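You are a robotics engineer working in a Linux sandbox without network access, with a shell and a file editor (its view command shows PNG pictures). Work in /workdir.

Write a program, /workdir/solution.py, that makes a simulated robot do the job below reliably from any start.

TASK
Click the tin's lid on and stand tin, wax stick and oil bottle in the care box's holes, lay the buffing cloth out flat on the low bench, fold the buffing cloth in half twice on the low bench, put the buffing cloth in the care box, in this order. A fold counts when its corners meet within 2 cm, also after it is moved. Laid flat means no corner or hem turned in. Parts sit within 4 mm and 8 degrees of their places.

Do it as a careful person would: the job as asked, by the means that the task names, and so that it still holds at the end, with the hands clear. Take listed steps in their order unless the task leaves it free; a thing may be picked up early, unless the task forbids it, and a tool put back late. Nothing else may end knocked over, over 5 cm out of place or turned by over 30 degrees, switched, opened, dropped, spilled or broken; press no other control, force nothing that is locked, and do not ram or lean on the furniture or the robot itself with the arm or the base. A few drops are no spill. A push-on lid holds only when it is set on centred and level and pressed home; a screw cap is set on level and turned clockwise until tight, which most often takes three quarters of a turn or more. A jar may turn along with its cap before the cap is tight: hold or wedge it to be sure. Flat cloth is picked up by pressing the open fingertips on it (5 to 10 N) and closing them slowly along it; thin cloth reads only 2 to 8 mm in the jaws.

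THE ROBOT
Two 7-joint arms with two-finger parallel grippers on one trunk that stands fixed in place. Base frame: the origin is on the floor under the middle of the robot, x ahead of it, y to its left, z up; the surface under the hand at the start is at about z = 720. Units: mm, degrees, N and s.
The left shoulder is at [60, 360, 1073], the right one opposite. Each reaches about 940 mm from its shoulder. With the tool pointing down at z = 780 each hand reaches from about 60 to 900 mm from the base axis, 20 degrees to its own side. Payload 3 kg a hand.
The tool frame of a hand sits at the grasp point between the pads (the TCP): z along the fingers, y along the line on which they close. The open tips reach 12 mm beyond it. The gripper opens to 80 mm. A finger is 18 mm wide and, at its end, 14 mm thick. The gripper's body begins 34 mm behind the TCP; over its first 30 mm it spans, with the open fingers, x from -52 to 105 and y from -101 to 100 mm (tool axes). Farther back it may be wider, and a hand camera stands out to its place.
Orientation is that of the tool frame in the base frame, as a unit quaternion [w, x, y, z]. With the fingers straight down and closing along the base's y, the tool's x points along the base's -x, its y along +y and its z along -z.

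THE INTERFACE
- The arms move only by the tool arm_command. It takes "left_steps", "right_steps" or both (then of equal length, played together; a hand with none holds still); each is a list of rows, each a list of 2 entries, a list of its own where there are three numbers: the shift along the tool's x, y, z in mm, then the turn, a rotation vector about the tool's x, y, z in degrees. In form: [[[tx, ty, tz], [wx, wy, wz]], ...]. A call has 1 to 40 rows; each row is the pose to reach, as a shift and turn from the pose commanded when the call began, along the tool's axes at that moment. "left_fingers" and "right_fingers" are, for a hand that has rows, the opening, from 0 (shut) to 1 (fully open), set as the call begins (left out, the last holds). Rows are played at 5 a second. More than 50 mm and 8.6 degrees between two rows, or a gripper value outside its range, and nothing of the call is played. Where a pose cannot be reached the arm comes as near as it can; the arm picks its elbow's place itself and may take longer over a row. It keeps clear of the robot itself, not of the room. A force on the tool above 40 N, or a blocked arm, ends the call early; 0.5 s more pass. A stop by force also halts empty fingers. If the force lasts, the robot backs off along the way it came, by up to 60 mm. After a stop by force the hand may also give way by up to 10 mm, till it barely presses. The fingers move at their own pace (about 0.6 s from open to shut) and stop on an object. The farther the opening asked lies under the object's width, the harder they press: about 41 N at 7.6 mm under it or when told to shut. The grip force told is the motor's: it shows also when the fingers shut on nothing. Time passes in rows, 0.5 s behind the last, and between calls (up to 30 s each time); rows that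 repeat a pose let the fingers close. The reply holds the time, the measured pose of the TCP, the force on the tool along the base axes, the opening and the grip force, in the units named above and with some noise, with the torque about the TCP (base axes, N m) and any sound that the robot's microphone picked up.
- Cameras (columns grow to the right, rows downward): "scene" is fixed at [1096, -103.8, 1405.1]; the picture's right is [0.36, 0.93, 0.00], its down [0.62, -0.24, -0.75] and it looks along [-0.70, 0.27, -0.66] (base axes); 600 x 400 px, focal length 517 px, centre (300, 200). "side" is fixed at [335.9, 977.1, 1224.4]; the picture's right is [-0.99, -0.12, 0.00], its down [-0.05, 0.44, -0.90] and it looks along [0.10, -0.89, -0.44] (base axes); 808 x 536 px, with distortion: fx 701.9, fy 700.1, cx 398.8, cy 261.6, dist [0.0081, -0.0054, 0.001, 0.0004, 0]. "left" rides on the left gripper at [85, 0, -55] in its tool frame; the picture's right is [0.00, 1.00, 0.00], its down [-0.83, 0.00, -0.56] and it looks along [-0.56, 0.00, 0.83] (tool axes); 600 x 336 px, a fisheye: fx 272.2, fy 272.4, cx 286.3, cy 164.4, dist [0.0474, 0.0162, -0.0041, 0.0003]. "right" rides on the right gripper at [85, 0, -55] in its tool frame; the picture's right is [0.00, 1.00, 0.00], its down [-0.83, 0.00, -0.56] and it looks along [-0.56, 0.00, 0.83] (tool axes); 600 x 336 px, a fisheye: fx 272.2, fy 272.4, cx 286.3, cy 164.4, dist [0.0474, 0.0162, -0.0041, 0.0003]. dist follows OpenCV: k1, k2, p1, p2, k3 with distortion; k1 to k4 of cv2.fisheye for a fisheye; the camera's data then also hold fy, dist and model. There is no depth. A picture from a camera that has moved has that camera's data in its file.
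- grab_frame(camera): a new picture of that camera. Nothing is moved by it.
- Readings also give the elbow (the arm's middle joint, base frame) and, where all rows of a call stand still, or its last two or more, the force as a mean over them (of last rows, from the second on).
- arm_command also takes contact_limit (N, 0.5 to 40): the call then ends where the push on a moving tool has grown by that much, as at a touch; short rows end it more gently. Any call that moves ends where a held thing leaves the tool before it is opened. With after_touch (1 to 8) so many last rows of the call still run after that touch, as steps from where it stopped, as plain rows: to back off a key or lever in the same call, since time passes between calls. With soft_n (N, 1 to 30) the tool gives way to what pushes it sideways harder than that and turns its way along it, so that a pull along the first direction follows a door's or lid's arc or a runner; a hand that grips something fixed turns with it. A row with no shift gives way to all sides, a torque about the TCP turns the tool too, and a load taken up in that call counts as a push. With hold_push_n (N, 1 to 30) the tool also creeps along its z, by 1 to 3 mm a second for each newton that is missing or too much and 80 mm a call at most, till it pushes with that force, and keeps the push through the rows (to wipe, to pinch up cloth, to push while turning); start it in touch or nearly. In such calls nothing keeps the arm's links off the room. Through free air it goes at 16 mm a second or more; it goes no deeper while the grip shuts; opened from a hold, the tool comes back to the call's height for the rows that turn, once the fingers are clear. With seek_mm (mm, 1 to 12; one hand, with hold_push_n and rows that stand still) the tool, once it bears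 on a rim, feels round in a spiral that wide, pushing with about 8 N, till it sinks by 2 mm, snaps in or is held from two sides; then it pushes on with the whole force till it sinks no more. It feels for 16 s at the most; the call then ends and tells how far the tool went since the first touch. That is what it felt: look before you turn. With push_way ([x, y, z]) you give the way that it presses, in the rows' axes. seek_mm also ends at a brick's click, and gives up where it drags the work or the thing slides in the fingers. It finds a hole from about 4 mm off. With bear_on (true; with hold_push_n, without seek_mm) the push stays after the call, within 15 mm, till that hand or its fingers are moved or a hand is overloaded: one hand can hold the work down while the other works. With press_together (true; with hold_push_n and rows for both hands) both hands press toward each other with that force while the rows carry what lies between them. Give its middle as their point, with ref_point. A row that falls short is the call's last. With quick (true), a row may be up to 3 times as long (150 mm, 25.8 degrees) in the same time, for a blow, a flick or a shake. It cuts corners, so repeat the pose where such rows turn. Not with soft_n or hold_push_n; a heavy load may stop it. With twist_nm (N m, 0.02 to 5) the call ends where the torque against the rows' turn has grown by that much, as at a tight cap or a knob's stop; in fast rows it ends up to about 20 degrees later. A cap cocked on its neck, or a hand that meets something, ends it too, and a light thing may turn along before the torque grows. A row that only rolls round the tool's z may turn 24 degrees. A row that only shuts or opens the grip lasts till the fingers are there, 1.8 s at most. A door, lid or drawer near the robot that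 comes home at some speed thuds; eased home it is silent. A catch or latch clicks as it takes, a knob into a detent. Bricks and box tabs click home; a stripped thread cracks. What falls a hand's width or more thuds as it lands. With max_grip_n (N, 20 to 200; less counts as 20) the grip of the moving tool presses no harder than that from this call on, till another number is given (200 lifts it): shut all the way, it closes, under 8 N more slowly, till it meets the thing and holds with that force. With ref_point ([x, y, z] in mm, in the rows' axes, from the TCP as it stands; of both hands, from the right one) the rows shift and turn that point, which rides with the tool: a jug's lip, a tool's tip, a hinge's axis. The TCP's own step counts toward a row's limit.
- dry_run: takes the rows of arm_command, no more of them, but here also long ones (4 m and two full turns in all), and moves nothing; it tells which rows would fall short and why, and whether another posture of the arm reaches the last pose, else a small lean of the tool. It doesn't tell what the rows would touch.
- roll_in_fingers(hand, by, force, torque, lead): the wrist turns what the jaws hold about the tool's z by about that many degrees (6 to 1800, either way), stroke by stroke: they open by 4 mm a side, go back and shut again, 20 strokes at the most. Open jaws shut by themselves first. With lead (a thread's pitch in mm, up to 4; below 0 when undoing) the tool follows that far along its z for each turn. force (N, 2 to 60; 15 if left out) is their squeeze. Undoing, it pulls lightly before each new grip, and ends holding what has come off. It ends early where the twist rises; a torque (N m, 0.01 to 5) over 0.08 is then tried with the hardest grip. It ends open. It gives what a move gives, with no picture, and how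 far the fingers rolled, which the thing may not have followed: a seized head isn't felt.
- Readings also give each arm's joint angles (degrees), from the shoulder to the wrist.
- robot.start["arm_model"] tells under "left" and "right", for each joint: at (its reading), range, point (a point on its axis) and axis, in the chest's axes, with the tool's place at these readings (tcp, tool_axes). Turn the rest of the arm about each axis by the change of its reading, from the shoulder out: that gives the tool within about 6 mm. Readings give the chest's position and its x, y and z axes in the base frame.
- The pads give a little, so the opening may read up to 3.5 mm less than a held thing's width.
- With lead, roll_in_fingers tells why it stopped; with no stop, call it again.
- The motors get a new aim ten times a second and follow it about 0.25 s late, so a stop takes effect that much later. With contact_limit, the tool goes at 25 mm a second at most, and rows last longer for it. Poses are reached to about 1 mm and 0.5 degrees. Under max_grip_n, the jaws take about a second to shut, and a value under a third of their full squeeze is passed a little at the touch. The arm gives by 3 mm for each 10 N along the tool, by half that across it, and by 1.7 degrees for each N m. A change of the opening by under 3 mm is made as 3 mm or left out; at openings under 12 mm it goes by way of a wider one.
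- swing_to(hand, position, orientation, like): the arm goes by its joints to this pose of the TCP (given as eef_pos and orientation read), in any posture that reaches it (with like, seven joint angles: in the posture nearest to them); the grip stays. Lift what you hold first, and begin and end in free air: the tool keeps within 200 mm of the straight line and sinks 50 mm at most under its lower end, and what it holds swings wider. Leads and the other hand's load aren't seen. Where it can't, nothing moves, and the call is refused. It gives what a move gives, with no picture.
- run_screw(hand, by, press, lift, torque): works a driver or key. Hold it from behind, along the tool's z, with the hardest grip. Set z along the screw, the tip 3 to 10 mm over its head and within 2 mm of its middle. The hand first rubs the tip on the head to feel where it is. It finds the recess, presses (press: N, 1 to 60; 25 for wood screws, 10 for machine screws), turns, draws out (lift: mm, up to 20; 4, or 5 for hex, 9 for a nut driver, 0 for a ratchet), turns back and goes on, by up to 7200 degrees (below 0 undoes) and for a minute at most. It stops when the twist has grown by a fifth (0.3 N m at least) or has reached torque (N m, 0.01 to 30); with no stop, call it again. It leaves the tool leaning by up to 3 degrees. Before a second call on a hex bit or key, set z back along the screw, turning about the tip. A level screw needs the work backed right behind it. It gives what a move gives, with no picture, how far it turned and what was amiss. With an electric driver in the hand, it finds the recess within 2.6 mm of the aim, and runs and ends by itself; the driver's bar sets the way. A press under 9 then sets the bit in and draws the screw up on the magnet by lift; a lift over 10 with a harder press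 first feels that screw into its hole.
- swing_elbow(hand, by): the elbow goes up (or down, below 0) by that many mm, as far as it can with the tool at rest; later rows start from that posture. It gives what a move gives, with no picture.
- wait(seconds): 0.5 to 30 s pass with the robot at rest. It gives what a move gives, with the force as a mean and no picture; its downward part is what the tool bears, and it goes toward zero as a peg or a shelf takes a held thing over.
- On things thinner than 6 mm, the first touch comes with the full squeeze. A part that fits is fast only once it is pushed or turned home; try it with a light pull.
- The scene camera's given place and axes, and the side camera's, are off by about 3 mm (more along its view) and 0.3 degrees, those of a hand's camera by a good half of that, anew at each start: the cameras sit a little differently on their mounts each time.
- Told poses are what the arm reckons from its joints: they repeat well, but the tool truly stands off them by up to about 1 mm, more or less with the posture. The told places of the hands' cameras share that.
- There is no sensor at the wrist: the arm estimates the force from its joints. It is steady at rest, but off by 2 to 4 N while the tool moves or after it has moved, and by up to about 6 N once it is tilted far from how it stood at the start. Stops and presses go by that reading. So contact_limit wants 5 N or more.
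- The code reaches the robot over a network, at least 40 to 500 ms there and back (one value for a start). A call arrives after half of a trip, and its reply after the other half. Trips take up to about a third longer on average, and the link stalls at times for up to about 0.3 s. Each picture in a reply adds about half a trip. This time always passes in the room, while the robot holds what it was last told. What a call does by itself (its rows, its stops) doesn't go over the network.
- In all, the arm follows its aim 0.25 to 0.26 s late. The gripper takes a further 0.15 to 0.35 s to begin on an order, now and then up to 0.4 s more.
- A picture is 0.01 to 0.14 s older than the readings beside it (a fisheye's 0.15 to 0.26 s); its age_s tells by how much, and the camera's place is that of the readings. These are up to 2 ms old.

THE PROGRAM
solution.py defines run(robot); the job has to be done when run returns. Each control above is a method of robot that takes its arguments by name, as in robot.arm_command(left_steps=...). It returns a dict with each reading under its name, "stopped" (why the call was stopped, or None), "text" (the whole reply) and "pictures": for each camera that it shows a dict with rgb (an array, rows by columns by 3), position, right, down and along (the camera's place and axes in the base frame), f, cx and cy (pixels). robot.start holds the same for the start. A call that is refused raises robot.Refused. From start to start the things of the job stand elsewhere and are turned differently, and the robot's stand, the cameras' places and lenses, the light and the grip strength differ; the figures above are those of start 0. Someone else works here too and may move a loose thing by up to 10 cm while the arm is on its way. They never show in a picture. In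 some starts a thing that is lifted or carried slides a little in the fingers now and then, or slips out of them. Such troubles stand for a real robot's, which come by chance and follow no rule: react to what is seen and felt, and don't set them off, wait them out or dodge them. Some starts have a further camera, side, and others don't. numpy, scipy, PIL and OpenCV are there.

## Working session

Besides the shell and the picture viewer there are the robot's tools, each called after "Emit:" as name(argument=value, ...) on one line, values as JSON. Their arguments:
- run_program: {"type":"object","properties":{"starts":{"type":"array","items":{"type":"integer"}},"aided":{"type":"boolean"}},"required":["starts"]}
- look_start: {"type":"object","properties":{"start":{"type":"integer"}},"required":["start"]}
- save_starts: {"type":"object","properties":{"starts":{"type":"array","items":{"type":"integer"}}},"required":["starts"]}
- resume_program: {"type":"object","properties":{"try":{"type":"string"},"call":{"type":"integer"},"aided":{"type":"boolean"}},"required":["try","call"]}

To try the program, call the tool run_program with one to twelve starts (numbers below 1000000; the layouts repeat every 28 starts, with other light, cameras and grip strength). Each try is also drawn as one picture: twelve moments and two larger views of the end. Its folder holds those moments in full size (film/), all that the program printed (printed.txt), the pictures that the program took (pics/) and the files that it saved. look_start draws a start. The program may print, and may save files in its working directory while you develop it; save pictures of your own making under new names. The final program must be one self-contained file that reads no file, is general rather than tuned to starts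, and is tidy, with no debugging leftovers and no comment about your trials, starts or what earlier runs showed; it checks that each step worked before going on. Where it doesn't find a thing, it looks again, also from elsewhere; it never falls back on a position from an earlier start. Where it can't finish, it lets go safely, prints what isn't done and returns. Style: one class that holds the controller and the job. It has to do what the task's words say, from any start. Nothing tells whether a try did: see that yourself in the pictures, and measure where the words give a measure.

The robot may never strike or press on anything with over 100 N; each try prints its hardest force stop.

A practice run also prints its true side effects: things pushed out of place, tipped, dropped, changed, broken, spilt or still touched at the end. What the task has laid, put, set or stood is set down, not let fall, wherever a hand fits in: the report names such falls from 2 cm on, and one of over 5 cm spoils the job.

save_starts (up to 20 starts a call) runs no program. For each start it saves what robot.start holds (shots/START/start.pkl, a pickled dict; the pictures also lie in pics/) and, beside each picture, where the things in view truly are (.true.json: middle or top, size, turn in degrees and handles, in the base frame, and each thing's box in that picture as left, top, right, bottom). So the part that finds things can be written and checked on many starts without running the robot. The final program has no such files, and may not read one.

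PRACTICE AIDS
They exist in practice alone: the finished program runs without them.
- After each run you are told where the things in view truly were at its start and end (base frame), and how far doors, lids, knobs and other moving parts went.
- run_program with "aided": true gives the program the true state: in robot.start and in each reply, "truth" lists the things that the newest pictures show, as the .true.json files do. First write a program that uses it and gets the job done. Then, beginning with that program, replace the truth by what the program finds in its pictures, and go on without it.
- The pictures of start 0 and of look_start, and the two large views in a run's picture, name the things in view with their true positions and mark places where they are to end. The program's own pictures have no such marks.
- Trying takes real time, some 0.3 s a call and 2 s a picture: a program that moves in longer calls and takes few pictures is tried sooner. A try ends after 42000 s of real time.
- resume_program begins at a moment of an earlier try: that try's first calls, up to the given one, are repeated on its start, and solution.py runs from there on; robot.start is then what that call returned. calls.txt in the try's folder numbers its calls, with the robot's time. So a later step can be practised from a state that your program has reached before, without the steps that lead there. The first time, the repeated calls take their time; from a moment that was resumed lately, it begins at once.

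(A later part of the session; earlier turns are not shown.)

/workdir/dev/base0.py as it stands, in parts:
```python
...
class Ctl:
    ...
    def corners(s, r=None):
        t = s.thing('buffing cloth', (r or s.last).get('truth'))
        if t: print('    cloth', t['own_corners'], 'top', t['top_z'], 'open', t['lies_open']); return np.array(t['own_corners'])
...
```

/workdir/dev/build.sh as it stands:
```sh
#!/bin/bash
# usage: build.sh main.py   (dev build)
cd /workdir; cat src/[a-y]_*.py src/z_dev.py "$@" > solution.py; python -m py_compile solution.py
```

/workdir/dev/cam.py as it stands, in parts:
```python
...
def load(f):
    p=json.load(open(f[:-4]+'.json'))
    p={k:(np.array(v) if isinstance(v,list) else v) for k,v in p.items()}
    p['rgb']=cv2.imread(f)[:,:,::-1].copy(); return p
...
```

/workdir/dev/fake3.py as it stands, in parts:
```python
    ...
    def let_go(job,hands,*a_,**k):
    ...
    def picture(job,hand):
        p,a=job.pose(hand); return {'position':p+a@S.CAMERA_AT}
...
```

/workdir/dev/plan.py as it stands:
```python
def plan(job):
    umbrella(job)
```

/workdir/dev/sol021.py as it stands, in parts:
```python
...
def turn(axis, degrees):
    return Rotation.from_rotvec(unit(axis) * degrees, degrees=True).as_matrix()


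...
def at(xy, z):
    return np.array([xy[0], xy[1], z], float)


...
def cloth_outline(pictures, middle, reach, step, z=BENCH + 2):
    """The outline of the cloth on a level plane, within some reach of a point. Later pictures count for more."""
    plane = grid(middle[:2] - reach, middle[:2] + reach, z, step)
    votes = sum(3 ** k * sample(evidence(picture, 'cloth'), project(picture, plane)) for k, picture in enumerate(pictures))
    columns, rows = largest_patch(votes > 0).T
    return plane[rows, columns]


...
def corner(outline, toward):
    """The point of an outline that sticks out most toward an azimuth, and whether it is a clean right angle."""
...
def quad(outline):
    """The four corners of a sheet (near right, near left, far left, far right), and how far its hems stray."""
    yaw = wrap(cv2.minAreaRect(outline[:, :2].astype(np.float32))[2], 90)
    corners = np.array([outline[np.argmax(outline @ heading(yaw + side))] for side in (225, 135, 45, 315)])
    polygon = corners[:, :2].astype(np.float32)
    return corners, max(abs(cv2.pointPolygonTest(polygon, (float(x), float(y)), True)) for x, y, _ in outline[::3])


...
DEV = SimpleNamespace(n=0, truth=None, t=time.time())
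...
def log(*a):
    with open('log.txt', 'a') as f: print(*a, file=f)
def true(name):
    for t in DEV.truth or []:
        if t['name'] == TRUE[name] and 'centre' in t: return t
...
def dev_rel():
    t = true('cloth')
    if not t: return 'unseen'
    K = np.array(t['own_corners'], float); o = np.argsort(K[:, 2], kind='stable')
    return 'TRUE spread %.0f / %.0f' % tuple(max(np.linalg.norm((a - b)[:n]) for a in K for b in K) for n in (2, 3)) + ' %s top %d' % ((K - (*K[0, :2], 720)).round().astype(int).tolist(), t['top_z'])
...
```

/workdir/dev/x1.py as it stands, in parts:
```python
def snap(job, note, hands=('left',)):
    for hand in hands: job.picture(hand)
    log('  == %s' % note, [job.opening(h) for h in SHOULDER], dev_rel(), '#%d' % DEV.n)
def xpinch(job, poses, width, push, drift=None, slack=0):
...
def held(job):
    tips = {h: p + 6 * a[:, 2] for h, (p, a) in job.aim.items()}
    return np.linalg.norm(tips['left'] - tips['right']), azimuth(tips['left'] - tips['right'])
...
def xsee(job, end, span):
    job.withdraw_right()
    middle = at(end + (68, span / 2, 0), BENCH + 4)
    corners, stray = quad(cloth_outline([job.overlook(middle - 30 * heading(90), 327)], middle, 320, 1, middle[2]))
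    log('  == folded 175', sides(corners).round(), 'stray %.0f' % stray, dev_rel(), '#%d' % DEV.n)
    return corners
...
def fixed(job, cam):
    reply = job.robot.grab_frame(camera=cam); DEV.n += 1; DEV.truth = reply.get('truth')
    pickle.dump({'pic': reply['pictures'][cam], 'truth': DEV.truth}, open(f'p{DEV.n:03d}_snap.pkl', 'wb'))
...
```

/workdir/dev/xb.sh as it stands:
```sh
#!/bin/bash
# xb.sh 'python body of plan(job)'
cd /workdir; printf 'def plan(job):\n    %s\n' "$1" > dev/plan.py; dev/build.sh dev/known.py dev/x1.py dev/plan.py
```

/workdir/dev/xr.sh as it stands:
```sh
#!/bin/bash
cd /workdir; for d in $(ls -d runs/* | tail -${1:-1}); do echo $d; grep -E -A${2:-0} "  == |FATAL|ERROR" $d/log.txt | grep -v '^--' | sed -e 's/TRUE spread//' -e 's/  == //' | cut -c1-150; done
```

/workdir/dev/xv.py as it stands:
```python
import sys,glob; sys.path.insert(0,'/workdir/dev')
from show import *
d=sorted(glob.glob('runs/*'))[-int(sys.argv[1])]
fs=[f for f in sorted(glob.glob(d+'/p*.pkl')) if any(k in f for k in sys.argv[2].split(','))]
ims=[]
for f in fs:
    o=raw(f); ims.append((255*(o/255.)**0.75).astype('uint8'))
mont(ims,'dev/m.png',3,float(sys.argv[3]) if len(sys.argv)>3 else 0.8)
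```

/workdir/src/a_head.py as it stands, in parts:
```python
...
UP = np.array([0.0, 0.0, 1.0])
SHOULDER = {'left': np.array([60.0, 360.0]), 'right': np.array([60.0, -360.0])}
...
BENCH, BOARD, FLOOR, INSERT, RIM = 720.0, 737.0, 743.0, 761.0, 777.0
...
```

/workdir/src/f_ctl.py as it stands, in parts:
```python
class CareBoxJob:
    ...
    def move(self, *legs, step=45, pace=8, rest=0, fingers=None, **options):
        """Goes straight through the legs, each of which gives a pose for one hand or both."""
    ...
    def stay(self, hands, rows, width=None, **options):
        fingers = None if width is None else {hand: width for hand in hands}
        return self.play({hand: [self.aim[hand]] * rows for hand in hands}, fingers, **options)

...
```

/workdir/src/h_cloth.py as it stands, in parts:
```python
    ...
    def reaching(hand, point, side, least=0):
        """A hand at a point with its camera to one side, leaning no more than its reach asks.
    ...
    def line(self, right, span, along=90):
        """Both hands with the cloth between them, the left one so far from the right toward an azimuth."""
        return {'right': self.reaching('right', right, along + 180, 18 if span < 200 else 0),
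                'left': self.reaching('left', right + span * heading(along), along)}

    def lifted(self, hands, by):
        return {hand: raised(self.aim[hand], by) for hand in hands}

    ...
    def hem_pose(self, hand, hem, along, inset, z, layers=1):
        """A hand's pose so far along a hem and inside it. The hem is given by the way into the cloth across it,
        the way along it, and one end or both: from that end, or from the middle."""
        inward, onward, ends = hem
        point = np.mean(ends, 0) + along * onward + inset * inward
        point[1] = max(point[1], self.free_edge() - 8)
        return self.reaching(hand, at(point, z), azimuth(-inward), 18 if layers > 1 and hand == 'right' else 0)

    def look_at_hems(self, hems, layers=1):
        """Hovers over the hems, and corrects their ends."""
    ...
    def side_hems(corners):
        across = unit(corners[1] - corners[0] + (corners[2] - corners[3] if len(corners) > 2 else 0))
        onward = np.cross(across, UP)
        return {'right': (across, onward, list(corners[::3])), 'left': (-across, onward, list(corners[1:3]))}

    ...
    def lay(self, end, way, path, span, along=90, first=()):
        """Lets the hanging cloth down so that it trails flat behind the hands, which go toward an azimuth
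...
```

```bash
cd /workdir && cat src/d_see.py; python dev/xv.py 1 snap 0.7; cat runs/025*/log.txt | cut -c1-220 | tail -50
```

```text
def tint(rgb):
    """log(red / green) and log(blue / green) of each pixel."""
    logs = np.log(cv2.GaussianBlur(rgb.astype(np.float32), (0, 0), 0.6) + 6)
    return logs[..., [0, 2]] - logs[..., 1:2]


def bench_tint(picture):
    """The tint of the bench's wood in this camera: the commonest warm one among the light pixels on the bench."""
    pixels = project(picture, grid((350, -300), (900, 700), BENCH, 8))
    tints, light = sample(tint(picture['rgb']), pixels), sample(picture['rgb'], pixels).mean(2)
    seen = (light > 0) & (pixels[..., 1] < 220)
    tints = tints[seen & (light >= np.median(light[seen]))]
    warm = tints[tints[:, 0] - tints[:, 1] >= np.median(tints[:, 0] - tints[:, 1])]
    return np.median(warm, 0)


def prepare(picture, white, pose, opening, load=None):
    """The picture with its tints, and with a mask of the pixels that the hand and its load do not cover."""
    clear = np.zeros(picture['rgb'].shape[:2], np.float32)
    clear[2:-25, 2:-2] = 1
    covers = [[(x, side * (opening / 2 + y), z) for x in (-10, 10)
               for y, z in ((0, 12), (13, 12), (0, -8), (28, -22), (28, -34), (12, -34))] for side in (-1, 1)]
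    for points in covers + ([outside(load.name, load)] if load else []):
        hull = cv2.convexHull(project(picture, np.array(points) @ pose[1].T + pose[0]).round().astype(np.int32))
        cv2.fillConvexPoly(clear, hull, 0)
        cv2.polylines(clear, [hull], True, 0, 13)
    return dict(picture, clear=clear, tint=tint(picture['rgb']) - white)


def evidence(picture, colour):
    """From -1 (no) to 1 (yes) for each pixel: has it this colour? Greys are common, so they count for less."""
    if colour not in picture:
        u, v = picture['tint'][..., 0], picture['tint'][..., 1]
        if colour in ('grey', 'mirror'):
            doubt = np.clip(-0.5 * (u + 0.025), -0.012, 0.012) if colour == 'grey' else 0
            margin = np.minimum(0.24 - np.hypot(u + 0.07, v - 0.07), doubt)
        else:
            hue, tolerance, least = COLOURS[colour]
            saturation = np.hypot(u, v)
            off = np.abs(wrap(np.degrees(np.arctan2(v, u)) - hue))
            margin = np.minimum(saturation - least, np.radians(tolerance - off) * saturation)
        picture[colour] = (np.clip(margin / 0.04, -1, 1) * picture['clear']).astype(np.float32)
    return picture[colour]


@lru_cache(maxsize=None)
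def surface(name, step):
    """Points on a thing, about its middle, with their normals (as long as their areas) and colours."""
    points, normals, colours = [], [], []
    r0, z0 = 0, 0
    for r1, z1, colour in PROFILES[name]:
        rings = int(np.ceil(np.hypot(r1 - r0, z1 - z0) / step))
        for t in (np.arange(rings) + 0.5) / rings:
            r, z = r0 + t * (r1 - r0), z0 + t * (z1 - z0)
            count = 4 * int(np.ceil(r * 1.8 / step))
            for k in np.arange(count) + 0.5:
                if name == 'stick':
                    side, along = divmod(4 * k / count, 1)
                    out = heading(90 * side)
                    point, girth = r * (out + (2 * along - 1) * heading(90 * side + 90)), 8 * r
                else:
                    out = heading(360 * k / count)
                    point, girth = r * out, 2 * np.pi * r
                points.append(point + (z - height(name) / 2) * UP)
                normals.append(((z1 - z0) * out + (r0 - r1) * UP) * girth / count / rings)
                colours.append(colour)
        r0, z0 = r1, z1
    return np.array(points, np.float32), np.array(normals, np.float32), np.array(colours)


def height(name):
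    return PROFILES[name][-1][1]


def radius(name):
    return PROFILES[name][0][0]


def outside(name, pose, step=4):
    return surface(name, step)[0] @ pose.axes.T + pose.middle


def tilt(pose):
    return np.degrees(np.arccos(np.clip(pose.axes[2, 2], -1, 1)))


def terrain(box, points):
    """Height of the bench, the board or the box under these points."""
    x, y = np.moveaxis((points - box.middle) @ box.axes, -1, 0)[:2]
    z = np.where((abs(x) < 135) & (abs(y - 50) < 220), BOARD, BENCH)
    z = np.where((abs(x) < 120) & (abs(y) < 157.5), RIM, z)
    z = np.where((abs(x) < 112) & (abs(y + 37) < 112.5), FLOOR, z)
    z = np.where((abs(x) < 112) & (abs(y - 116) < 33.5), INSERT, z)
    for hole_x, hole_y, half in HOLES.values():
        z = np.where(np.hypot(x - hole_x, y - hole_y) < half + 5, FLOOR, z)
    return z


def squat(name):
    return height(name) < 2 * radius(name)


def matcher(name, pictures, step, others=None, box=None, above=0):
    """A function that rates many poses of a thing at once: their scores, and those of a perfect match.
    What other things cover, or what is not above a height, does not count. With a box given, a pose must rest."""
    points, normals, colours = surface(name, step)
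    kinds, kind = np.unique(colours, return_inverse=True)
    views = []
    for picture in pictures:
        covered = np.zeros_like(picture['clear'])
        for other, pose in (others or {}).items():
            hull = cv2.convexHull(project(picture, outside(other, pose)).round().astype(np.int32))
            cv2.fillConvexPoly(covered, hull, 1)
            cv2.polylines(covered, [hull], True, 1, 3)
        images = [np.minimum(evidence(picture, k), 1 - 1.2 * covered) if box else evidence(picture, k) * (1 - covered)
                  for k in kinds]
        stack = np.vstack([cv2.GaussianBlur(image, (0, 0), 0.3 + 0.3 * step) for image in images])
        views.append((picture, stack, picture['clear'] * (1 - covered)))

    def rate(middles, axes):
        axes = axes.astype(np.float32).transpose(0, 2, 1)
        where, facing = points @ axes + middles[:, None].astype(np.float32), normals @ axes
        facing *= where[..., 2:] > above
        score, best = 0, 0
        for picture, stack, clear in views:
            rows, columns = clear.shape
            sight = picture['position'].astype(np.float32) - where
            distance = np.linalg.norm(picture['position'] - middles, axis=1, keepdims=True)
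            area = np.maximum(np.einsum('ijk,ijk->ij', facing, sight), 0) * picture['f'] ** 2 / distance ** 3
            pixels = np.clip(project(picture, where), 0, (columns - 1, rows - 1)).astype(np.float32)
            best += (area * sample(clear, pixels)).sum(1)
            pixels[..., 1] += rows * kind
            score += (area * sample(stack, pixels)).sum(1)
        if box:
            gaps = np.sort(where[:, ::3, 2] - terrain(box, where[:, ::3]), axis=1)
            score -= 0.02 * best * (np.clip(gaps[:, 0] - 5, 0, 20) + np.clip(-gaps[:, gaps.shape[1] // 12] - 4, 0, 20))
        return score, best
    return rate


def climb(rate, middle, axes, spread, rounds=14, count=50):
    """The best pose nearby; spread gives the mm along and the degrees about x, y and z that are searched."""
    random = np.random.default_rng(0)
    mean, covariance = np.zeros(6), np.eye(6)
    for _ in range(rounds):
        tries = random.multivariate_normal(mean, covariance, count)
        steps = tries * spread
        turns = Rotation.from_rotvec(steps[:, 3:], degrees=True).as_matrix()
        good = tries[np.argsort(-rate(middle + steps[:, :3], turns @ axes)[0])[:count // 5]]
        covariance = 0.4 * covariance + 0.6 * (good - mean).T @ (good - mean) / len(good)
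        mean = good.mean(0)
    mean = mean * spread
    middle, axes = middle + mean[:3], Rotation.from_rotvec(mean[3:], degrees=True).as_matrix() @ axes
    score, best = (value[0] for value in rate(middle[None], axes[None]))
    return SimpleNamespace(middle=middle, axes=axes, score=score, match=score / max(best, 100))


def search(name, pictures, box, others):
    """Finds a thing, standing, leaning or lying, in pictures taken from two places or more."""
    plane = grid(box.middle - (230, 230, 0), box.middle + (400, 650, 0), BOARD + 15, 3)
    peaks = []
    for colour in TELLTALES[name]:
        for picture in pictures[:2]:
            heat = np.maximum(sample(evidence(picture, colour), project(picture, plane)), 0)
            heat = cv2.GaussianBlur(heat, (0, 0), 3)
            spots = np.argwhere((heat == cv2.dilate(heat, np.ones((13, 13)))) & (heat > 0.15))
            peaks += [plane[i, j] for i, j in sorted(spots, key=lambda s: -heat[s[0], s[1]])[:10]]
    random = np.random.default_rng(0)
    rough, rate = matcher(name, pictures, 8, others, box), matcher(name, pictures, 4, others, box)
    found = []
    for lean in (0, 30, 90, 180) if squat(name) else (0, 90):
        guesses = []
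        for peak in peaks:
            axes = Rotation.from_euler('ZY', [(a, lean) for a in random.uniform(0, 360, 150)], degrees=True).as_matrix()
            middles = peak + random.normal(0, 0.12 * height(name) + 6, (150, 3))
            middles[:, 2] = terrain(box, middles) + (radius(name) if lean == 90 else height(name) / 2)
            score = rough(middles, axes)[0]
            guesses.append((score.max(), middles[score.argmax()], axes[score.argmax()]))
        for _, middle, axes in sorted(guesses, key=lambda guess: -guess[0])[:3]:
            pose = climb(rate, middle, axes, (6, 6, 4, 12, 12, 20) if lean % 180 else (6, 6, 4, 0, 0, 20))
            if lean == 0 or (tilt(pose) > 15 if squat(name) else 50 < tilt(pose) < 130):
                found.append((pose.score * (1.15 if lean == 0 else 1), pose))
    return max(found, key=lambda entry: entry[0], default=(0, None))[1]


def shades(picture):
    """Two images: one is high on the wood round the holes and low in them, one is high on the tops of the walls."""
    return np.moveaxis(picture['rgb'].astype(np.float32) @ np.array([[1, 0], [0, 0], [-0.7, 1]], np.float32), -1, 0)


def spot_box(picture):
    """The box's rough pose, by the thin light lines that the tops of its walls make; None if it is not to be seen."""
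    plane = grid((50, -700), (1050, 600), RIM, 2.5)
    pixels = project(picture, plane)
    view = np.log(sample(shades(picture)[1], pixels) + 10)
    lines = np.tanh(4 * cv2.morphologyEx(view, cv2.MORPH_TOPHAT, np.ones((7, 7)))) * sample(picture['clear'], pixels)
    lines -= cv2.GaussianBlur(lines, (0, 0), 6)
    patch = grid((-200, -200), (200, 200), 0, 2.5)
    best = 0.12, None
    for yaw in range(-42, 43, 2):
        axes = turn(UP, yaw)
        x, y, _ = np.moveaxis(patch @ axes, -1, 0)
        walls = (abs(x) < 120) & (abs(y) < 157.5) & ((abs(x) > 112) | (abs(y) > 149.5) | (abs(y - 78.7) < 4))
        likeness = cv2.matchTemplate(lines, walls.astype(np.float32) / walls.sum().item(), cv2.TM_CCORR)
        i, j = np.unravel_index(likeness.argmax(), likeness.shape)
        if likeness[i, j] > best[0]:
            best = likeness[i, j], SimpleNamespace(middle=at(plane[i, j] + 200, 0), axes=axes)
    log('    spot %.2f' % best[0])  #D
    return best[1]


def box_edges():
    """Points on the rims of the holes and on the edges of the walls' tops, with the ways to their light sides."""
    rims, walls = [], []
    for name, (x, y, half) in HOLES.items():
        for angle in np.arange(0, 360, 7.5) + 3.75:
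            normal = heading(90 * round(angle / 90) if name == 'stick' else angle)
            rims.append(((x, y, INSERT) + half * heading(angle) / (heading(angle) @ normal), normal))
    for sign in (-1, 1):
        for edge in (-1, 1):
            walls += [((x, 116 + 37.3 * sign + 4 * edge, RIM), (0, -edge, 0)) for x in range(-105, 106, 7)]
            walls += [((116 * sign + 4 * edge, y, RIM), (-edge, 0, 0)) for y in (*range(88, 145, 3), *range(0, 70, 6))]
    return [np.array(edges, float).swapaxes(0, 1) for edges in (rims, walls)]


def fit_box(pictures, box):
    """Fits the box in close pictures. If they are several, taken with the hand turned differently, they also tell how
    far the camera sits off its told place. Gives the box's pose, that error and the contrast at the walls."""
    edges = box_edges()

    def contrasts(v, images, width):
        error, totals = np.append(v[3:], (0, 0)), np.zeros((2, 2))
        for picture, pair in zip(pictures, images):
            for total, image, (points, normals) in zip(totals, pair, edges):
                sides = np.stack([points + width * normals, points - width * normals]) @ turn(UP, v[2]).T + at(v, 0)
                pixels = project(picture, sides - error[0] * picture['right'] - error[1] * picture['down'])
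                (light, dark), seen = sample(image, pixels), sample(picture['clear'], pixels).min(0)
                total += seen @ np.tanh((light - dark) / 50), seen.sum()
        return totals[:, 0] / np.maximum(totals[:, 1], 60)

    v = np.array([*box.middle[:2], azimuth(box.axes[:, 0]), 0, 0][:5 if len(pictures) > 1 else 3])
    for width in (4, 2, 1.5):
        images = [[cv2.GaussianBlur(image, (0, 0), 0.6 * width) for image in shades(picture)] for picture in pictures]
        simplex = v + np.vstack([0 * v, np.eye(len(v)) * width / 2])
        v = minimize(lambda w: -contrasts(w, images, width) @ (1, 0.3), v, method='Nelder-Mead',
                     options={'initial_simplex': simplex, 'xatol': 0.03}).x
    return SimpleNamespace(middle=at(v, 0), axes=turn(UP, v[2])), v[3:], contrasts(v, images, 4)[1]
  #1 picture left umbrella 
     cloth [[346, 295, 723], [347, 286, 721], [694, 287, 721], [700, 296, 723]] top 736.0 open 0.51
  #2 l t=336.8 rt=5 n=7  at [ 479.  420. 1000.] err [-0.9  0.1  0.5] 0.5 F [ 0. -1.  2.] op 79.9 J [1, -16, -9, 148, -3, 48, -96]  
  #3 r t=339.0 rt=9 n=8  at [523. 132. 845.] err [-2.   1.2  0.7] 0.3 F [ 1. -1. -1.] op 24.1 J [31, 36, 16, 108, 10, 26, -57]  
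  #4 r t=340.7 rt=13 n=5  at [526. 130. 738.] err [ 0.9 -0.8 -0.3] 0.2 F [-1.  1. -1.] op 47.9 J [32, 50, 14, 103, 11, 17, -61]  
  #5 r t=342.5 rt=20 n=6 hold_p at [527. 132. 736.] err [ 1.9  1.  -1.6] 0.3 F [-1. -1.  8.] op 48.2 J [32, 50, 14, 102, 11, 17, -61]  
  #6 r t=344.9 rt=33 n=2 hold_p at [527. 133. 736.] err [-0.2  1.4 -0.2] 0.3 F [-1. -0.  7.] op 4.0 J [32, 50, 14, 102, 10, 17, -61]  
  #7 r t=345.9 rt=39 n=2  at [525. 132. 749.] err [-1.3 -1.  -5.6] 0.2 F [ 0. -1. -2.] op 3.6 J [32, 48, 14, 103, 10, 18, -60]  
  #8 picture right snap 
     cloth [[347, 277, 723], [348, 270, 721], [694, 277, 721], [699, 281, 724]] top 751.0 open 0.48
  == grip [79.9, 3.6] TRUE spread 352 / 352 [[0, 0, 3], [1, -7, 1], [347, 0, 1], [352, 4, 4]] top 751 #8
  #9 r t=350.4 rt=65 n=19  at [ 561.  130. 1151.] err [0.6 0.2 0.9] 0.2 F [-0. -0. -1.] op 3.6 J [38, 28, 9, 67, -4, 84, -44]  
  #10 picture right snap 
     cloth [[588, 154, 920], [591, 158, 915], [598, 168, 917], [595, 198, 925]] top 1152.0 open 0.11
  == hang [79.9, 3.6] TRUE spread 45 / 45 [[0, 0, 200], [3, 4, 195], [10, 14, 197], [7, 44, 205]] top 1152 #10
  #12 l t=352.9 rt=77 n=8  at [ 560.  297. 1039.] err [0.  0.4 0.4] 0.3 F [ 1. -3.  2.] op 79.9 J [9, 2, -19, 129, 58, 76, -130]  
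  #13 picture left snap 
     cloth [[590, 152, 920], [591, 157, 916], [597, 168, 917], [589, 195, 924]] top 1152.0 open 0.11
  == view 90 [79.9, 3.6] TRUE spread 43 / 43 [[0, 0, 200], [1, 5, 196], [7, 16, 197], [-1, 43, 204]] top 1152 #13
  #14 l t=356.0 rt=92 n=12  at [ 442.  248. 1039.] err [-0.4  0.2  0.3] 0.3 F [ 2. -3.  2.] op 79.9 J [18, -35, -2, 166, 99, 23, -117]  
  #15 picture left snap 
     cloth [[590, 152, 920], [592, 157, 916], [598, 167, 917], [590, 195, 924]] top 1152.0 open 0.11
  == view 135 [79.9, 3.6] TRUE spread 43 / 43 [[0, 0, 200], [2, 5, 196], [8, 15, 197], [0, 43, 204]] top 1152 #15
  #16 r t=358.5 rt=105 n=9  at [ 561.  130. 1150.] err [0.9 0.  0.5] 0.4 F [-1. -1. -1.] op 3.6 J [42, 28, 3, 67, -2, 84, 0]  
  #17 picture right snap 
     cloth [[597, 121, 920], [602, 124, 915], [614, 128, 917], [628, 154, 923]] top 1152.0 open 0.11
  == turned [79.9, 3.6] TRUE spread 45 / 45 [[0, 0, 200], [5, 3, 195], [17, 7, 197], [31, 33, 203]] top 1152 #17
  #18 l t=361.6 rt=121 n=12  at [ 560.  297. 1038.] err [-0.5 -0.1 -0.5] 0.1 F [ 2. -2. -0.] op 79.9 J [10, 2, -20, 129, 58, 76, -130]  
  #19 picture left snap 
     cloth [[596, 123, 920], [601, 126, 915], [613, 129, 917], [629, 154, 924]] top 1152.0 open 0.11
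  == view 90 [79.9, 3.6] TRUE spread 45 / 45 [[0, 0, 200], [5, 3, 195], [17, 6, 197], [33, 31, 204]] top 1152 #19
  #21 r t=364.3 rt=135 n=9  at [ 561.  130. 1150.] err [1.1 0.1 0.5] 0.1 F [-0. -0. -0.] op 3.2 J [48, 28, -5, 67, 2, 84, 43]  
  #22 picture right snap 
     cloth [[581, 99, 920], [588, 98, 916], [598, 93, 917], [626, 102, 923]] top 1152.0 open 0.12
  == turned [79.9, 3.2] TRUE spread 45 / 45 [[0, 0, 200], [7, -1, 196], [17, -6, 197], [45, 3, 203]] top 1152 #22
  #23 l t=365.4 rt=141 n=2  at [ 559.  297. 1039.] err [-0.7 -0.2 -0.2] 0.2 F [ 2. -3.  0.] op 79.9 J [10, 2, -20, 129, 58, 76, -130]  
  #24 picture left snap 
     cloth [[582, 102, 920], [589, 100, 915], [599, 94, 917], [627, 101, 924]] top 1152.0 open 0.11
  == view 90 [79.9, 3.2] TRUE spread 45 / 45 [[0, 0, 200], [7, -2, 195], [17, -8, 197], [45, -1, 204]] top 1152 #24
  #26 r t=367.0 rt=151 n=7  at [ 559.  128. 1149.] err [-0.6 -1.9 -1. ] 10.0 F [ 0. -0. -2.] op 3.2 J [40, 52, 1, 26, 11, 115, 45]  {'right hand out of reach, approached as far as the arm can': 'row 3 (row 3: the arm is 
FATAL  ['right']); snap(job, 'tilted'); fixed(job, 'scene')
    ~~~~~~~~^^^^^^^^^^^^^^^^^^^^^^^^^^^^^^^^^^^^^^^^^^^^^^
  File "solution.py", line 567, in move
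    return self.play({hand: path[1:] + path[-1:] * rest for hand, path in paths.items()}, fingers, **options)
           ~~~~~~~~~^^^^^^^^^^^^^^^^^^^^^^^^^^^^^^^^^^^^^^^^^^^^^^^^^^^^^^^^^^^^^^^^^^^^^^^^^^^^^^^^^^^^^^^^^
  File "solution.py", line 556, in play
    raise RuntimeError(stopped or 'an arm fell short')
RuntimeError: an arm fell short
```

View /workdir/dev/m.png

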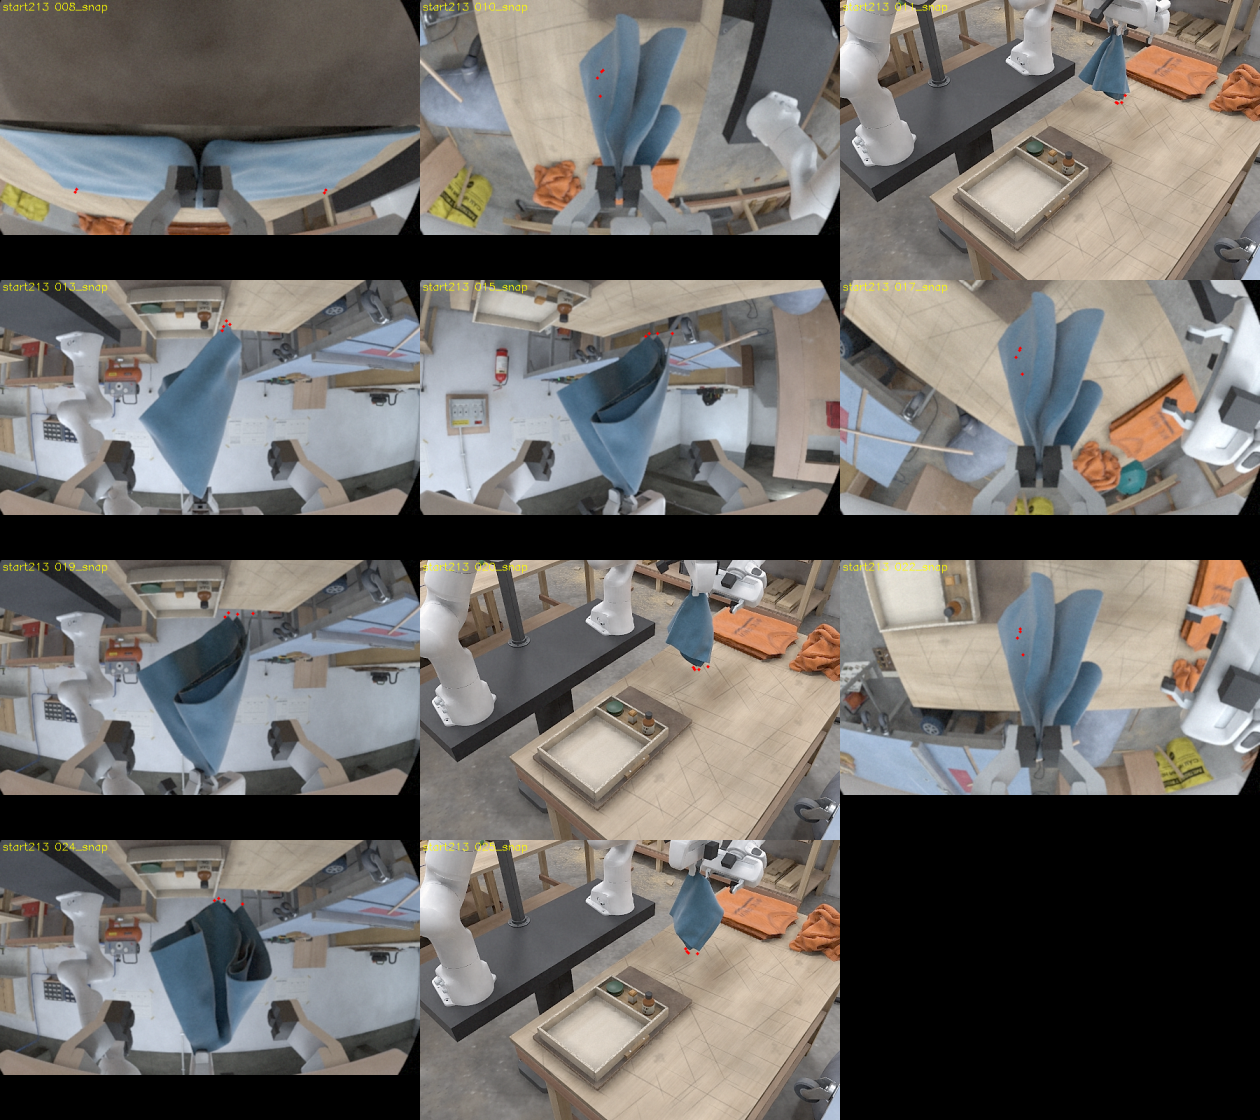

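```bash
cd /workdir && sed -n 262,342p src/g_rigid.py; python - <<'E'
import pickle
d=pickle.load(open('runs/025_start213/p010_snap.pkl','rb'))
for t in d['truth']:
    if 'cloth' in t['name']: print(t)
E
```

```text
        self.sounds = ''
        self.move({'left': raised(home, -6)}, step=3, contact_limit=6)
        log('   lid touch', (self.pose('left')[0] - home[0]).round(1))  #D
        touch = self.pose('left')[0][2]
        if touch > home[0][2] + 4:
            self.stay(['left'], 3, hold_push_n=10, seek_mm=4)
            log('   lid seek', (self.pose('left')[0] - home[0]).round(1))  #D
        if 'snap' not in self.sounds and self.pose('left')[0][2] < max(home[0][2] + 6.5, touch - 4):
            self.stay(['left'], 8, hold_push_n=30)
            if 'snap' not in self.sounds:
                self.move({'left': raised(self.aim['left'], -16)}, step=1, contact_limit=40)
        log('   lid pressed', (self.pose('left')[0] - home[0]).round(1), self.sounds)  #D
        return 'snap' in self.sounds

    def close_tin(self):
        """Clicks the lid on, and is left holding the shut tin by it."""
        self.standing('open tin', firmly=True)
        self.standing('lid')
        self.take('lid')
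        side = azimuth(self.aim['left'][1][:, 0])
        sides = sorted(np.arange(45, 300, 15.0), key=lambda s: abs(wrap(s - side)))
        home = self.choose('left', 'open tin', [self.over_tin(tool(s)) for s in sides], 70, BOARD)
        if home is None:
            raise RuntimeError('the lid cannot be brought over the tin')
        for shift in (0, 2.5, -2.5):
            self.carry(raised(home, 70))
            if self.confirm('open tin', self.picture('left')) > 12:
                raise RuntimeError('the tin has been moved')
            home = self.over_tin(home[1])
            if self.press_lid((home[0] + shift * home[1][:, 0], home[1])):
                position, axes = self.pose('left')
                self.load.name, self.lid_on = 'tin', True
                self.load.middle = (self.things.pop('open tin').middle + 2 * UP - position) @ axes * (1, 0, 1)
                self.load.middle[2] = GRIP_HEIGHT['tin'] - height('tin') / 2
                return self.move({'left': raised(self.aim['left'], 30)})
        raise RuntimeError('the lid did not click')

    def over_hole(self, name):
        """The hand's pose with its load in the hole."""
        axes = self.aim['left'][1]
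        if name == 'stick':
            spins = wrap(azimuth(self.box.axes[:, 0]) - azimuth((axes @ self.load.axes)[:, 0]) + np.arange(0, 360, 90))
        else:
            spins = np.arange(-180, 180, 6.0)
        poses = [self.holding_at(self.seat(name), turn(UP, spin) @ axes) for spin in sorted(spins, key=abs)]
        home = self.choose('left', name, poses, self.opening('left') + 7, FLOOR, enough=3)
        if home is None:
            raise RuntimeError(f'the {name} cannot be brought over its hole')
        return home

    def stow(self, name):
        """Stands a thing in its hole."""
        if not self.load:
            if self.in_hole(name, self.find(name)):
                return
            self.standing(name)
            self.take(name)
        home, depth = self.over_hole(name), INSERT - FLOOR
        self.carry(raised(home, depth + 30))
        if not self.box_in_place(self.picture('left')):
            self.rise('left', 950)
            self.take_stock()
            home = self.over_hole(name)
            self.carry(raised(home, depth + 30))
        self.settle('left', raised(home, depth + 6))
        self.move({'left': raised(home, -6)}, step=3, contact_limit=6)
        log('   insert', name, (self.pose('left')[0] - home[0]).round(1))  #D
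        if self.pose('left')[0][2] > home[0][2] + 5:
            self.stay(['left'], 3, hold_push_n=8, seek_mm=4)
            log('   seek', name, (self.pose('left')[0] - home[0]).round(1))  #D
        if self.pose('left')[0][2] > home[0][2] + 10:
            raise RuntimeError(f'the {name} did not go into its hole')
        self.things[name] = SimpleNamespace(middle=self.seat(name), axes=self.box.axes)
        self.release(7)
        self.move({'left': raised(home, 70)}, rest=2, fingers={'left': 80})
        self.confirm(name, self.picture('left'))
        if not self.in_hole(name, self.things[name]):
            del self.things[name]
            raise RuntimeError(f'the {name} does not stand in its hole')
{'name': 'buffing cloth', 'centre': [560.0, 147.0, 1029.0], 'corners': [[564.0, 62.0, 987.0], [595.0, 198.0, 925.0], [498.0, 200.0, 1027.0], [489.0, 75.0, 999.0]], 'top_z': 1152.0, 'own_corners': [[588.0, 154.0, 920.0], [591.0, 158.0, 915.0], [598.0, 168.0, 917.0], [595.0, 198.0, 925.0]], 'lies_open': 0.11}
```

```bash
cd /workdir
cat >> dev/x1.py <<'E'
def take_end(job, corners, W, face, N=8, drift=0, roll=0, left=17, right=9, layers=2):
    """face: where the outer finger's inner face lies, inside (+) the near edge"""
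    log('  == take_end', W, face, N, drift, roll, left, right)
    hems = job.side_hems(corners[:2]); job.look_at_hems(hems, layers); onward = hems['left'][1]
    poses = {h: job.hem_pose(h, hem, W / 2 + face, {'left': left, 'right': right}[h], BENCH + 12 + 2 * layers, layers) for h, hem in hems.items()}
    poses = {h: (p, turn(np.cross(onward, UP), roll) @ a) for h, (p, a) in poses.items()}
    xpinch(job, poses, W, N, drift * onward if drift else None)
    snap(job, 'grip', SHOULDER)
    return {h: job.aim[h][0][1] - hems[h][2][0][1] for h in SHOULDER}
def first_view(job):
    middle = at(job.aim['left'][0] + (0, 85, 0), BENCH + 3)
    return quad(cloth_outline([job.picture('left')], middle, 320, 1, middle[2]))[0]
def cfold(job, W=48, face=6, N=8, drift=0, roll=0, left=17, right=9, back=28, how='press', xe=370):
    offs = take_end(job, first_view(job), W, face, N, drift, roll, left, right)
    span, along = held(job); y = job.aim['right'][0][1]
    hang = 350 - W - face + 12; upper = hang - 178
    job.move(*[job.line(at((x, y), z), span) for x, z in ((420, 830), (500, 960), (520, BENCH + hang + 25))], step=35)
    job.lay(np.array([xe + 175, y, BENCH + upper]), 0, [(195, 205), (170, 185), (154, 146), (108, 118), (58, 73), (20, 25), (0, 0)], span)
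    job.stay(SHOULDER, 1)
    log('  == lower half', dev_rel())
    ends = {}
    for h, toward in (('right', 225), ('left', 135)):
        guess = at((xe, job.aim[h][0][1]), BENCH + 2)
        ends[h] = corner(cloth_outline([job.picture(h)], guess, 90, 1), toward).point
    log('  == ends', ends['right'].round(), ends['left'].round(), np.array(true('cloth')['own_corners']).astype(int).tolist())
    held_axes = {h: job.aim[h][1] for h in SHOULDER}
    def leg(above, before): return {h: job.reaching(h, at(ends[h] + (back + before, offs[h], 0), BENCH + 22 + above), 90 if h == 'left' else 270, 18 * (h == 'right')) for h in SHOULDER}
    job.move(leg(upper - 30, 110), leg(upper - 55, 60), leg(25, 18), leg(0, 0), step=20, rest=1)
    snap(job, 'over', SHOULDER)
    end = job.aim['right'][0] - (back - 20, 0, 0)
    if how == 'press':
        job.stay(SHOULDER, 5, hold_push_n=6); job.stay(SHOULDER, 2, W); snap(job, 'opened'); job.move(job.lifted(SHOULDER, 70), step=20)
    else: job.let_go(list(SHOULDER), 30)
    snap(job, 'released', SHOULDER)
    return xsee(job, end, span)
E
dev/xb.sh 'cfold(job)'
```

```text
(no output)
```

Emit:
resume_program(try="022_start213", call=201, aided=true)

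```text
start 213: the program ran to its end; ended at 376 s after 28 calls; force stops 0; side effects: none; picture: runs/026_start213/film.png
truly, at the start (base frame, mm): polish tin middle [407.0, 68.0, 754.0], turned -90.0 degrees; wax stick middle [545.0, 38.0, 768.0], turned -82.0 degrees; oil bottle middle [600.0, 38.0, 783.0], turned -90.0 degrees; polish lid middle [488.0, 38.0, 743.0], turned -90.0 degrees; buffing cloth middle [485.0, 270.0, 738.0], its own corners [[451.0, 365.0, 721.0], [489.0, 250.0, 721.0], [615.0, 134.0, 721.0], [400.0, 308.0, 721.0]], 27% lying open; low bench top [633.0, 240.0, 720.0], turned -90.0 degrees; care box top [500.0, -219.0, 743.0], turned -90.0 degrees; care box middle [500.0, -180.0, 757.0], turned -90.0 degrees; care kit board middle [500.0, -130.0, 735.0], turned -90.0 degrees; folded orange t-shirt middle [520.0, 711.0, 749.0], turned -89.0 degrees; folded orange t-shirt middle [526.0, 703.0, 729.0], turned -91.0 degrees
truly, at the end (base frame, mm): polish tin middle [434.0, -64.0, 760.0], turned 159.0 degrees; wax stick middle [510.0, -64.0, 774.0], turned -90.0 degrees; oil bottle middle [572.0, -64.0, 789.0], turned -90.0 degrees; polish lid middle [434.0, -64.0, 775.0], turned -106.0 degrees; buffing cloth middle [397.0, 200.0, 726.0], its own corners [[341.0, 280.0, 728.0], [350.0, 277.0, 727.0], [334.0, 291.0, 721.0], [371.0, 293.0, 721.0]], 24% lying open; low bench top [633.0, 240.0, 720.0], turned -90.0 degrees; care box top [500.0, -220.0, 743.0], turned -90.0 degrees; care box middle [500.0, -181.0, 757.0], turned -90.0 degrees; care kit board middle [500.0, -130.0, 735.0], turned -90.0 degrees
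```

```bash
cd /workdir; dev/xr.sh; python dev/xv.py 1 snap,overlook,cfold 0.7
```

```text
runs/026_start213
take_end 48 6 8 0 0 17 9
grip [3.2, 2.5]  316 / 316 [[0, 0, 11], [1, -7, 6], [314, -1, 1], [316, 9, 3]] top 752 #10
lower half  200 / 227 [[0, 0, 111], [2, -7, 105], [-198, -2, 1], [-160, 2, 1]] top 851
ends [339. 123. 722.] [321. 282. 722.] [[535, 290, 831], [537, 284, 825], [337, 289, 721], [375, 293, 721]]
over [3.2, 2.2]  39 / 39 [[0, 0, 5], [12, -7, 3], [-9, 6, 1], [30, 12, 1]] top 746 #19
opened [47.5, 48.2]  37 / 37 [[0, 0, 8], [10, -3, 7], [-7, 11, 1], [30, 13, 1]] top 745 #22
released [47.5, 48.2]  37 / 37 [[0, 0, 8], [9, -3, 7], [-7, 11, 1], [30, 13, 1]] top 748 #25
folded 175 [179. 162. 182. 147.] stray 10  37 / 37 [[0, 0, 8], [9, -3, 7], [-7, 11, 1], [30, 13, 1]] top 748 #28
```

View /workdir/dev/m.png

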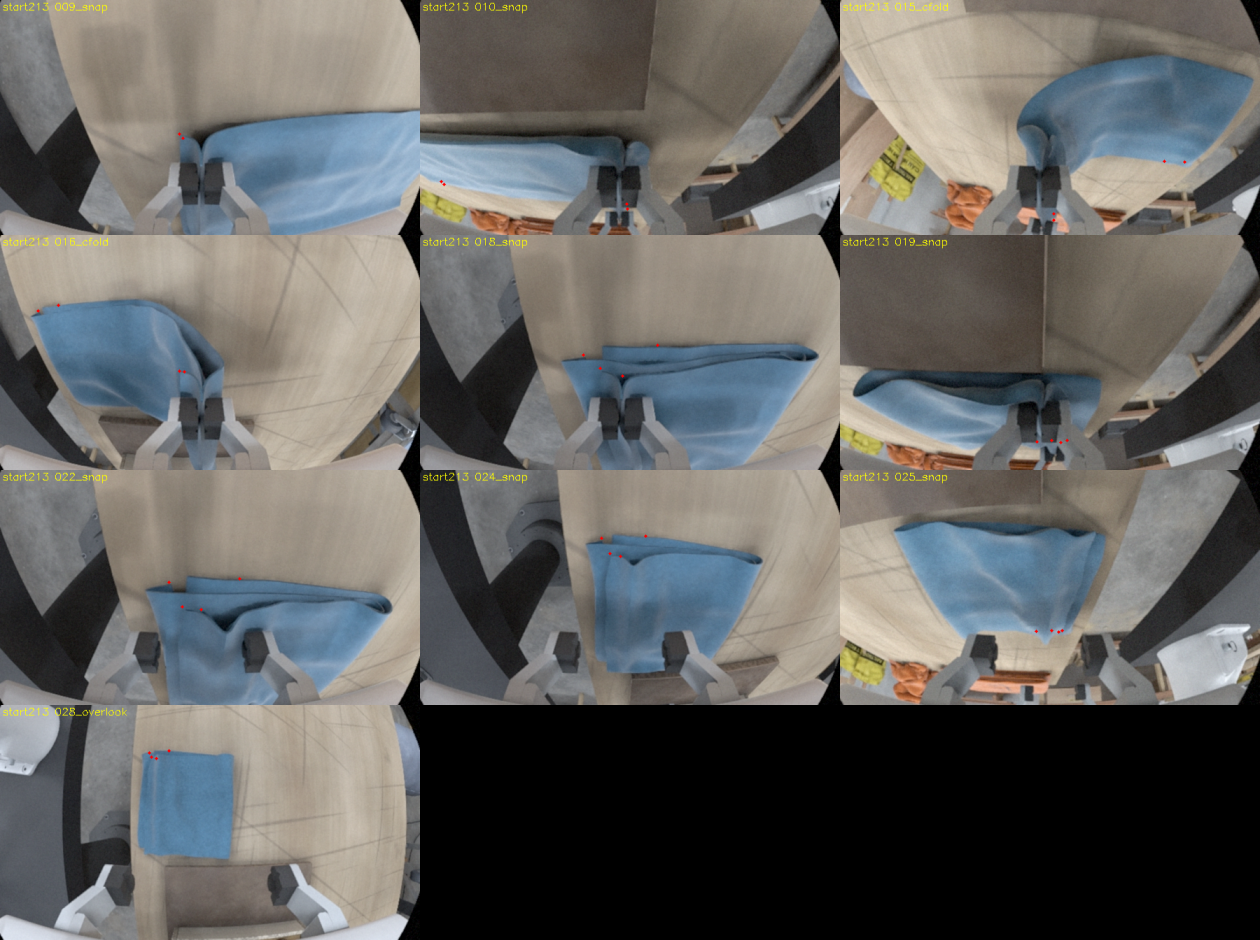

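```bash
cd /workdir && grep -v picture runs/026*/log.txt | cut -c1-130 | sed -n 12,26p; cat >> dev/x1.py <<'E'
def where(job, note, cam='left'):
    job.picture(cam); K = np.array(true('cloth')['own_corners'], float); p = job.aim['left'][0]
    log('  == %s' % note, p.round(), (K - (p[0], p[1], 720)).astype(int).tolist(), '#%d' % DEV.n)
def touchdowns(job, paths, W=48, face=6):
    take_end(job, first_view(job), W, face)
    span, along = held(job); y = job.aim['right'][0][1]; hang = 350 - W - face + 12
    job.move(*[job.line(at((x, y), z), span) for x, z in ((420, 830), (500, 960), (520, BENCH + hang + 45))], step=35)
    for path, step in paths:
        log('  == path', path, step)
        job.move(job.line(at((350, y), BENCH + hang + 40), span), step=35, rest=2); where(job, 'hang'); fixed(job, 'scene')
        job.move(*[job.line(at((350 + dx, y), BENCH + hang - drop), span) for drop, dx in path[:-2]], step=step); where(job, 'touch')
        job.move(*[job.line(at((350 + dx, y), BENCH + hang - drop), span) for drop, dx in path[-2:]], step=25); where(job, 'laid')
        job.move(job.line(at((450, y), BENCH + hang + 45), span), step=35)
E
dev/xb.sh 'touchdowns(job, [([(-12, 10), (10, 90), (40, 150), (100, 205), (170, 250)], 40), ([(-12, 10), (10, 60), (35, 105), (100, 160), (170, 215)], 20), ([(-12, 10), (8, 25), (24, 60), (100, 125), (170, 195)], 25)])'
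```

```text
  #6 l t=341.1 rt=17 n=6 hold_p at [378. 274. 735.] err [ 0.8 -0.5 -3.1] 0.2 F [-4.  2. 11.] op 47.9 J [15, 23, -2, 163, -8, -6, -
  #7 r t=344.1 rt=29 n=2 hold_p at [375. 142. 737.] err [0.2 1.7 0.6] 0.5 F [1. 2. 6.] op 2.5 J [41, 42, 16, 123, 9, 1, -47]  
  #7 l t=344.1 rt=29 n=2 hold_p at [378. 274. 735.] err [ 0.  -0.1  0.2] 0.2 F [-1. -0. 10.] op 3.2 J [16, 23, -2, 163, -7, -6, -7
  #8 r t=345.0 rt=34 n=2  at [374. 140. 749.] err [-0.4 -1.4 -6.3] 0.3 F [-1.  2. -2.] op 2.5 J [41, 40, 16, 124, 9, 3, -46]  
  #8 l t=345.0 rt=34 n=2  at [377. 274. 751.] err [-1.  -0.1 -2.4] 0.2 F [-0. -2.  1.] op 3.2 J [15, 19, -2, 164, -8, -3, -70]  
     cloth [[367, 292, 731], [368, 285, 726], [681, 291, 721], [683, 301, 723]] top 752.0 open 0.46
     cloth [[367, 292, 731], [368, 285, 726], [681, 291, 721], [683, 301, 723]] top 752.0 open 0.46
  == grip [3.2, 2.5] TRUE spread 316 / 316 [[0, 0, 11], [1, -7, 6], [314, -1, 1], [316, 9, 3]] top 752 #10
  #11 r t=348.1 rt=50 n=11  at [ 520.  140. 1054.] err [ 0.1 -0.5  0.7] 0.5 F [-1.  2. -1.] op 2.5 J [48, 15, -1, 107, 1, 40, -44]
  #11 l t=348.1 rt=50 n=11  at [ 521.  273. 1054.] err [0.6 1.1 0.9] 0.2 F [-0. -2.  0.] op 3.2 J [5, -12, 6, 135, 2, 57, -81]  
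  #12 r t=350.3 rt=59 n=8  at [ 340.  139. 1046.] err [-0.3 -0.9  0.6] 0.3 F [-1.  1. -2.] op 2.5 J [55, -2, 6, 130, 1, 33, -30]  
  #12 l t=350.3 rt=59 n=8  at [ 340.  273. 1045.] err [0.1 0.8 0. ] 0.2 F [-2. -1.  2.] op 3.2 J [10, -47, 7, 163, 6, 64, -78]  
  #13 r t=353.9 rt=75 n=15  at [545. 140. 851.] err [-0.3 -0.3  1.2] 0.4 F [ 1.  2. -0.] op 2.5 J [46, 36, 0, 107, 2, 18, -45]  
  #13 l t=353.9 rt=75 n=15  at [546. 273. 851.] err [0.9 0.6 0.7] 0.3 F [-2. -2.  2.] op 3.2 J [5, 14, 5, 139, -2, 28, -79]  
  #14 l t=354.7 rt=81 n=1  at [546. 273. 851.] err [0.6 1.  0.7] 0.3 F [-1. -3.  2.] op 3.2 J [5, 14, 5, 139, -2, 28, -79]  
```

Emit:
resume_program(try="022_start213", call=201, aided=true)

```text
start 213: the program ran to its end; ended at 377 s after 35 calls; force stops 0; side effects: care cloth is still touched; picture: runs/027_start213/film.png
truly, at the start (base frame, mm): polish tin middle [407.0, 68.0, 754.0], turned -90.0 degrees; wax stick middle [545.0, 38.0, 768.0], turned -82.0 degrees; oil bottle middle [600.0, 38.0, 783.0], turned -90.0 degrees; polish lid middle [488.0, 38.0, 743.0], turned -90.0 degrees; buffing cloth middle [485.0, 270.0, 738.0], its own corners [[451.0, 365.0, 721.0], [489.0, 250.0, 721.0], [615.0, 134.0, 721.0], [400.0, 308.0, 721.0]], 27% lying open; low bench top [633.0, 240.0, 720.0], turned -90.0 degrees; care box top [500.0, -219.0, 743.0], turned -90.0 degrees; care box middle [500.0, -180.0, 757.0], turned -90.0 degrees; care kit board middle [500.0, -130.0, 735.0], turned -90.0 degrees; folded orange t-shirt middle [520.0, 711.0, 749.0], turned -89.0 degrees; folded orange t-shirt middle [526.0, 703.0, 729.0], turned -91.0 degrees
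truly, at the end (base frame, mm): polish tin middle [434.0, -64.0, 760.0], turned 159.0 degrees; wax stick middle [510.0, -64.0, 774.0], turned -90.0 degrees; oil bottle middle [572.0, -64.0, 789.0], turned -90.0 degrees; polish lid middle [434.0, -64.0, 775.0], turned -106.0 degrees; buffing cloth middle [457.0, 211.0, 922.0], its own corners [[438.0, 293.0, 1051.0], [439.0, 284.0, 1049.0], [460.0, 292.0, 747.0], [459.0, 295.0, 752.0]], 6% lying open; low bench top [633.0, 240.0, 720.0], turned -90.0 degrees; care box top [500.0, -220.0, 743.0], turned -90.0 degrees; care kit board middle [500.0, -130.0, 735.0], turned -90.0 degrees; care box middle [500.0, -181.0, 757.0], turned -90.0 degrees
```

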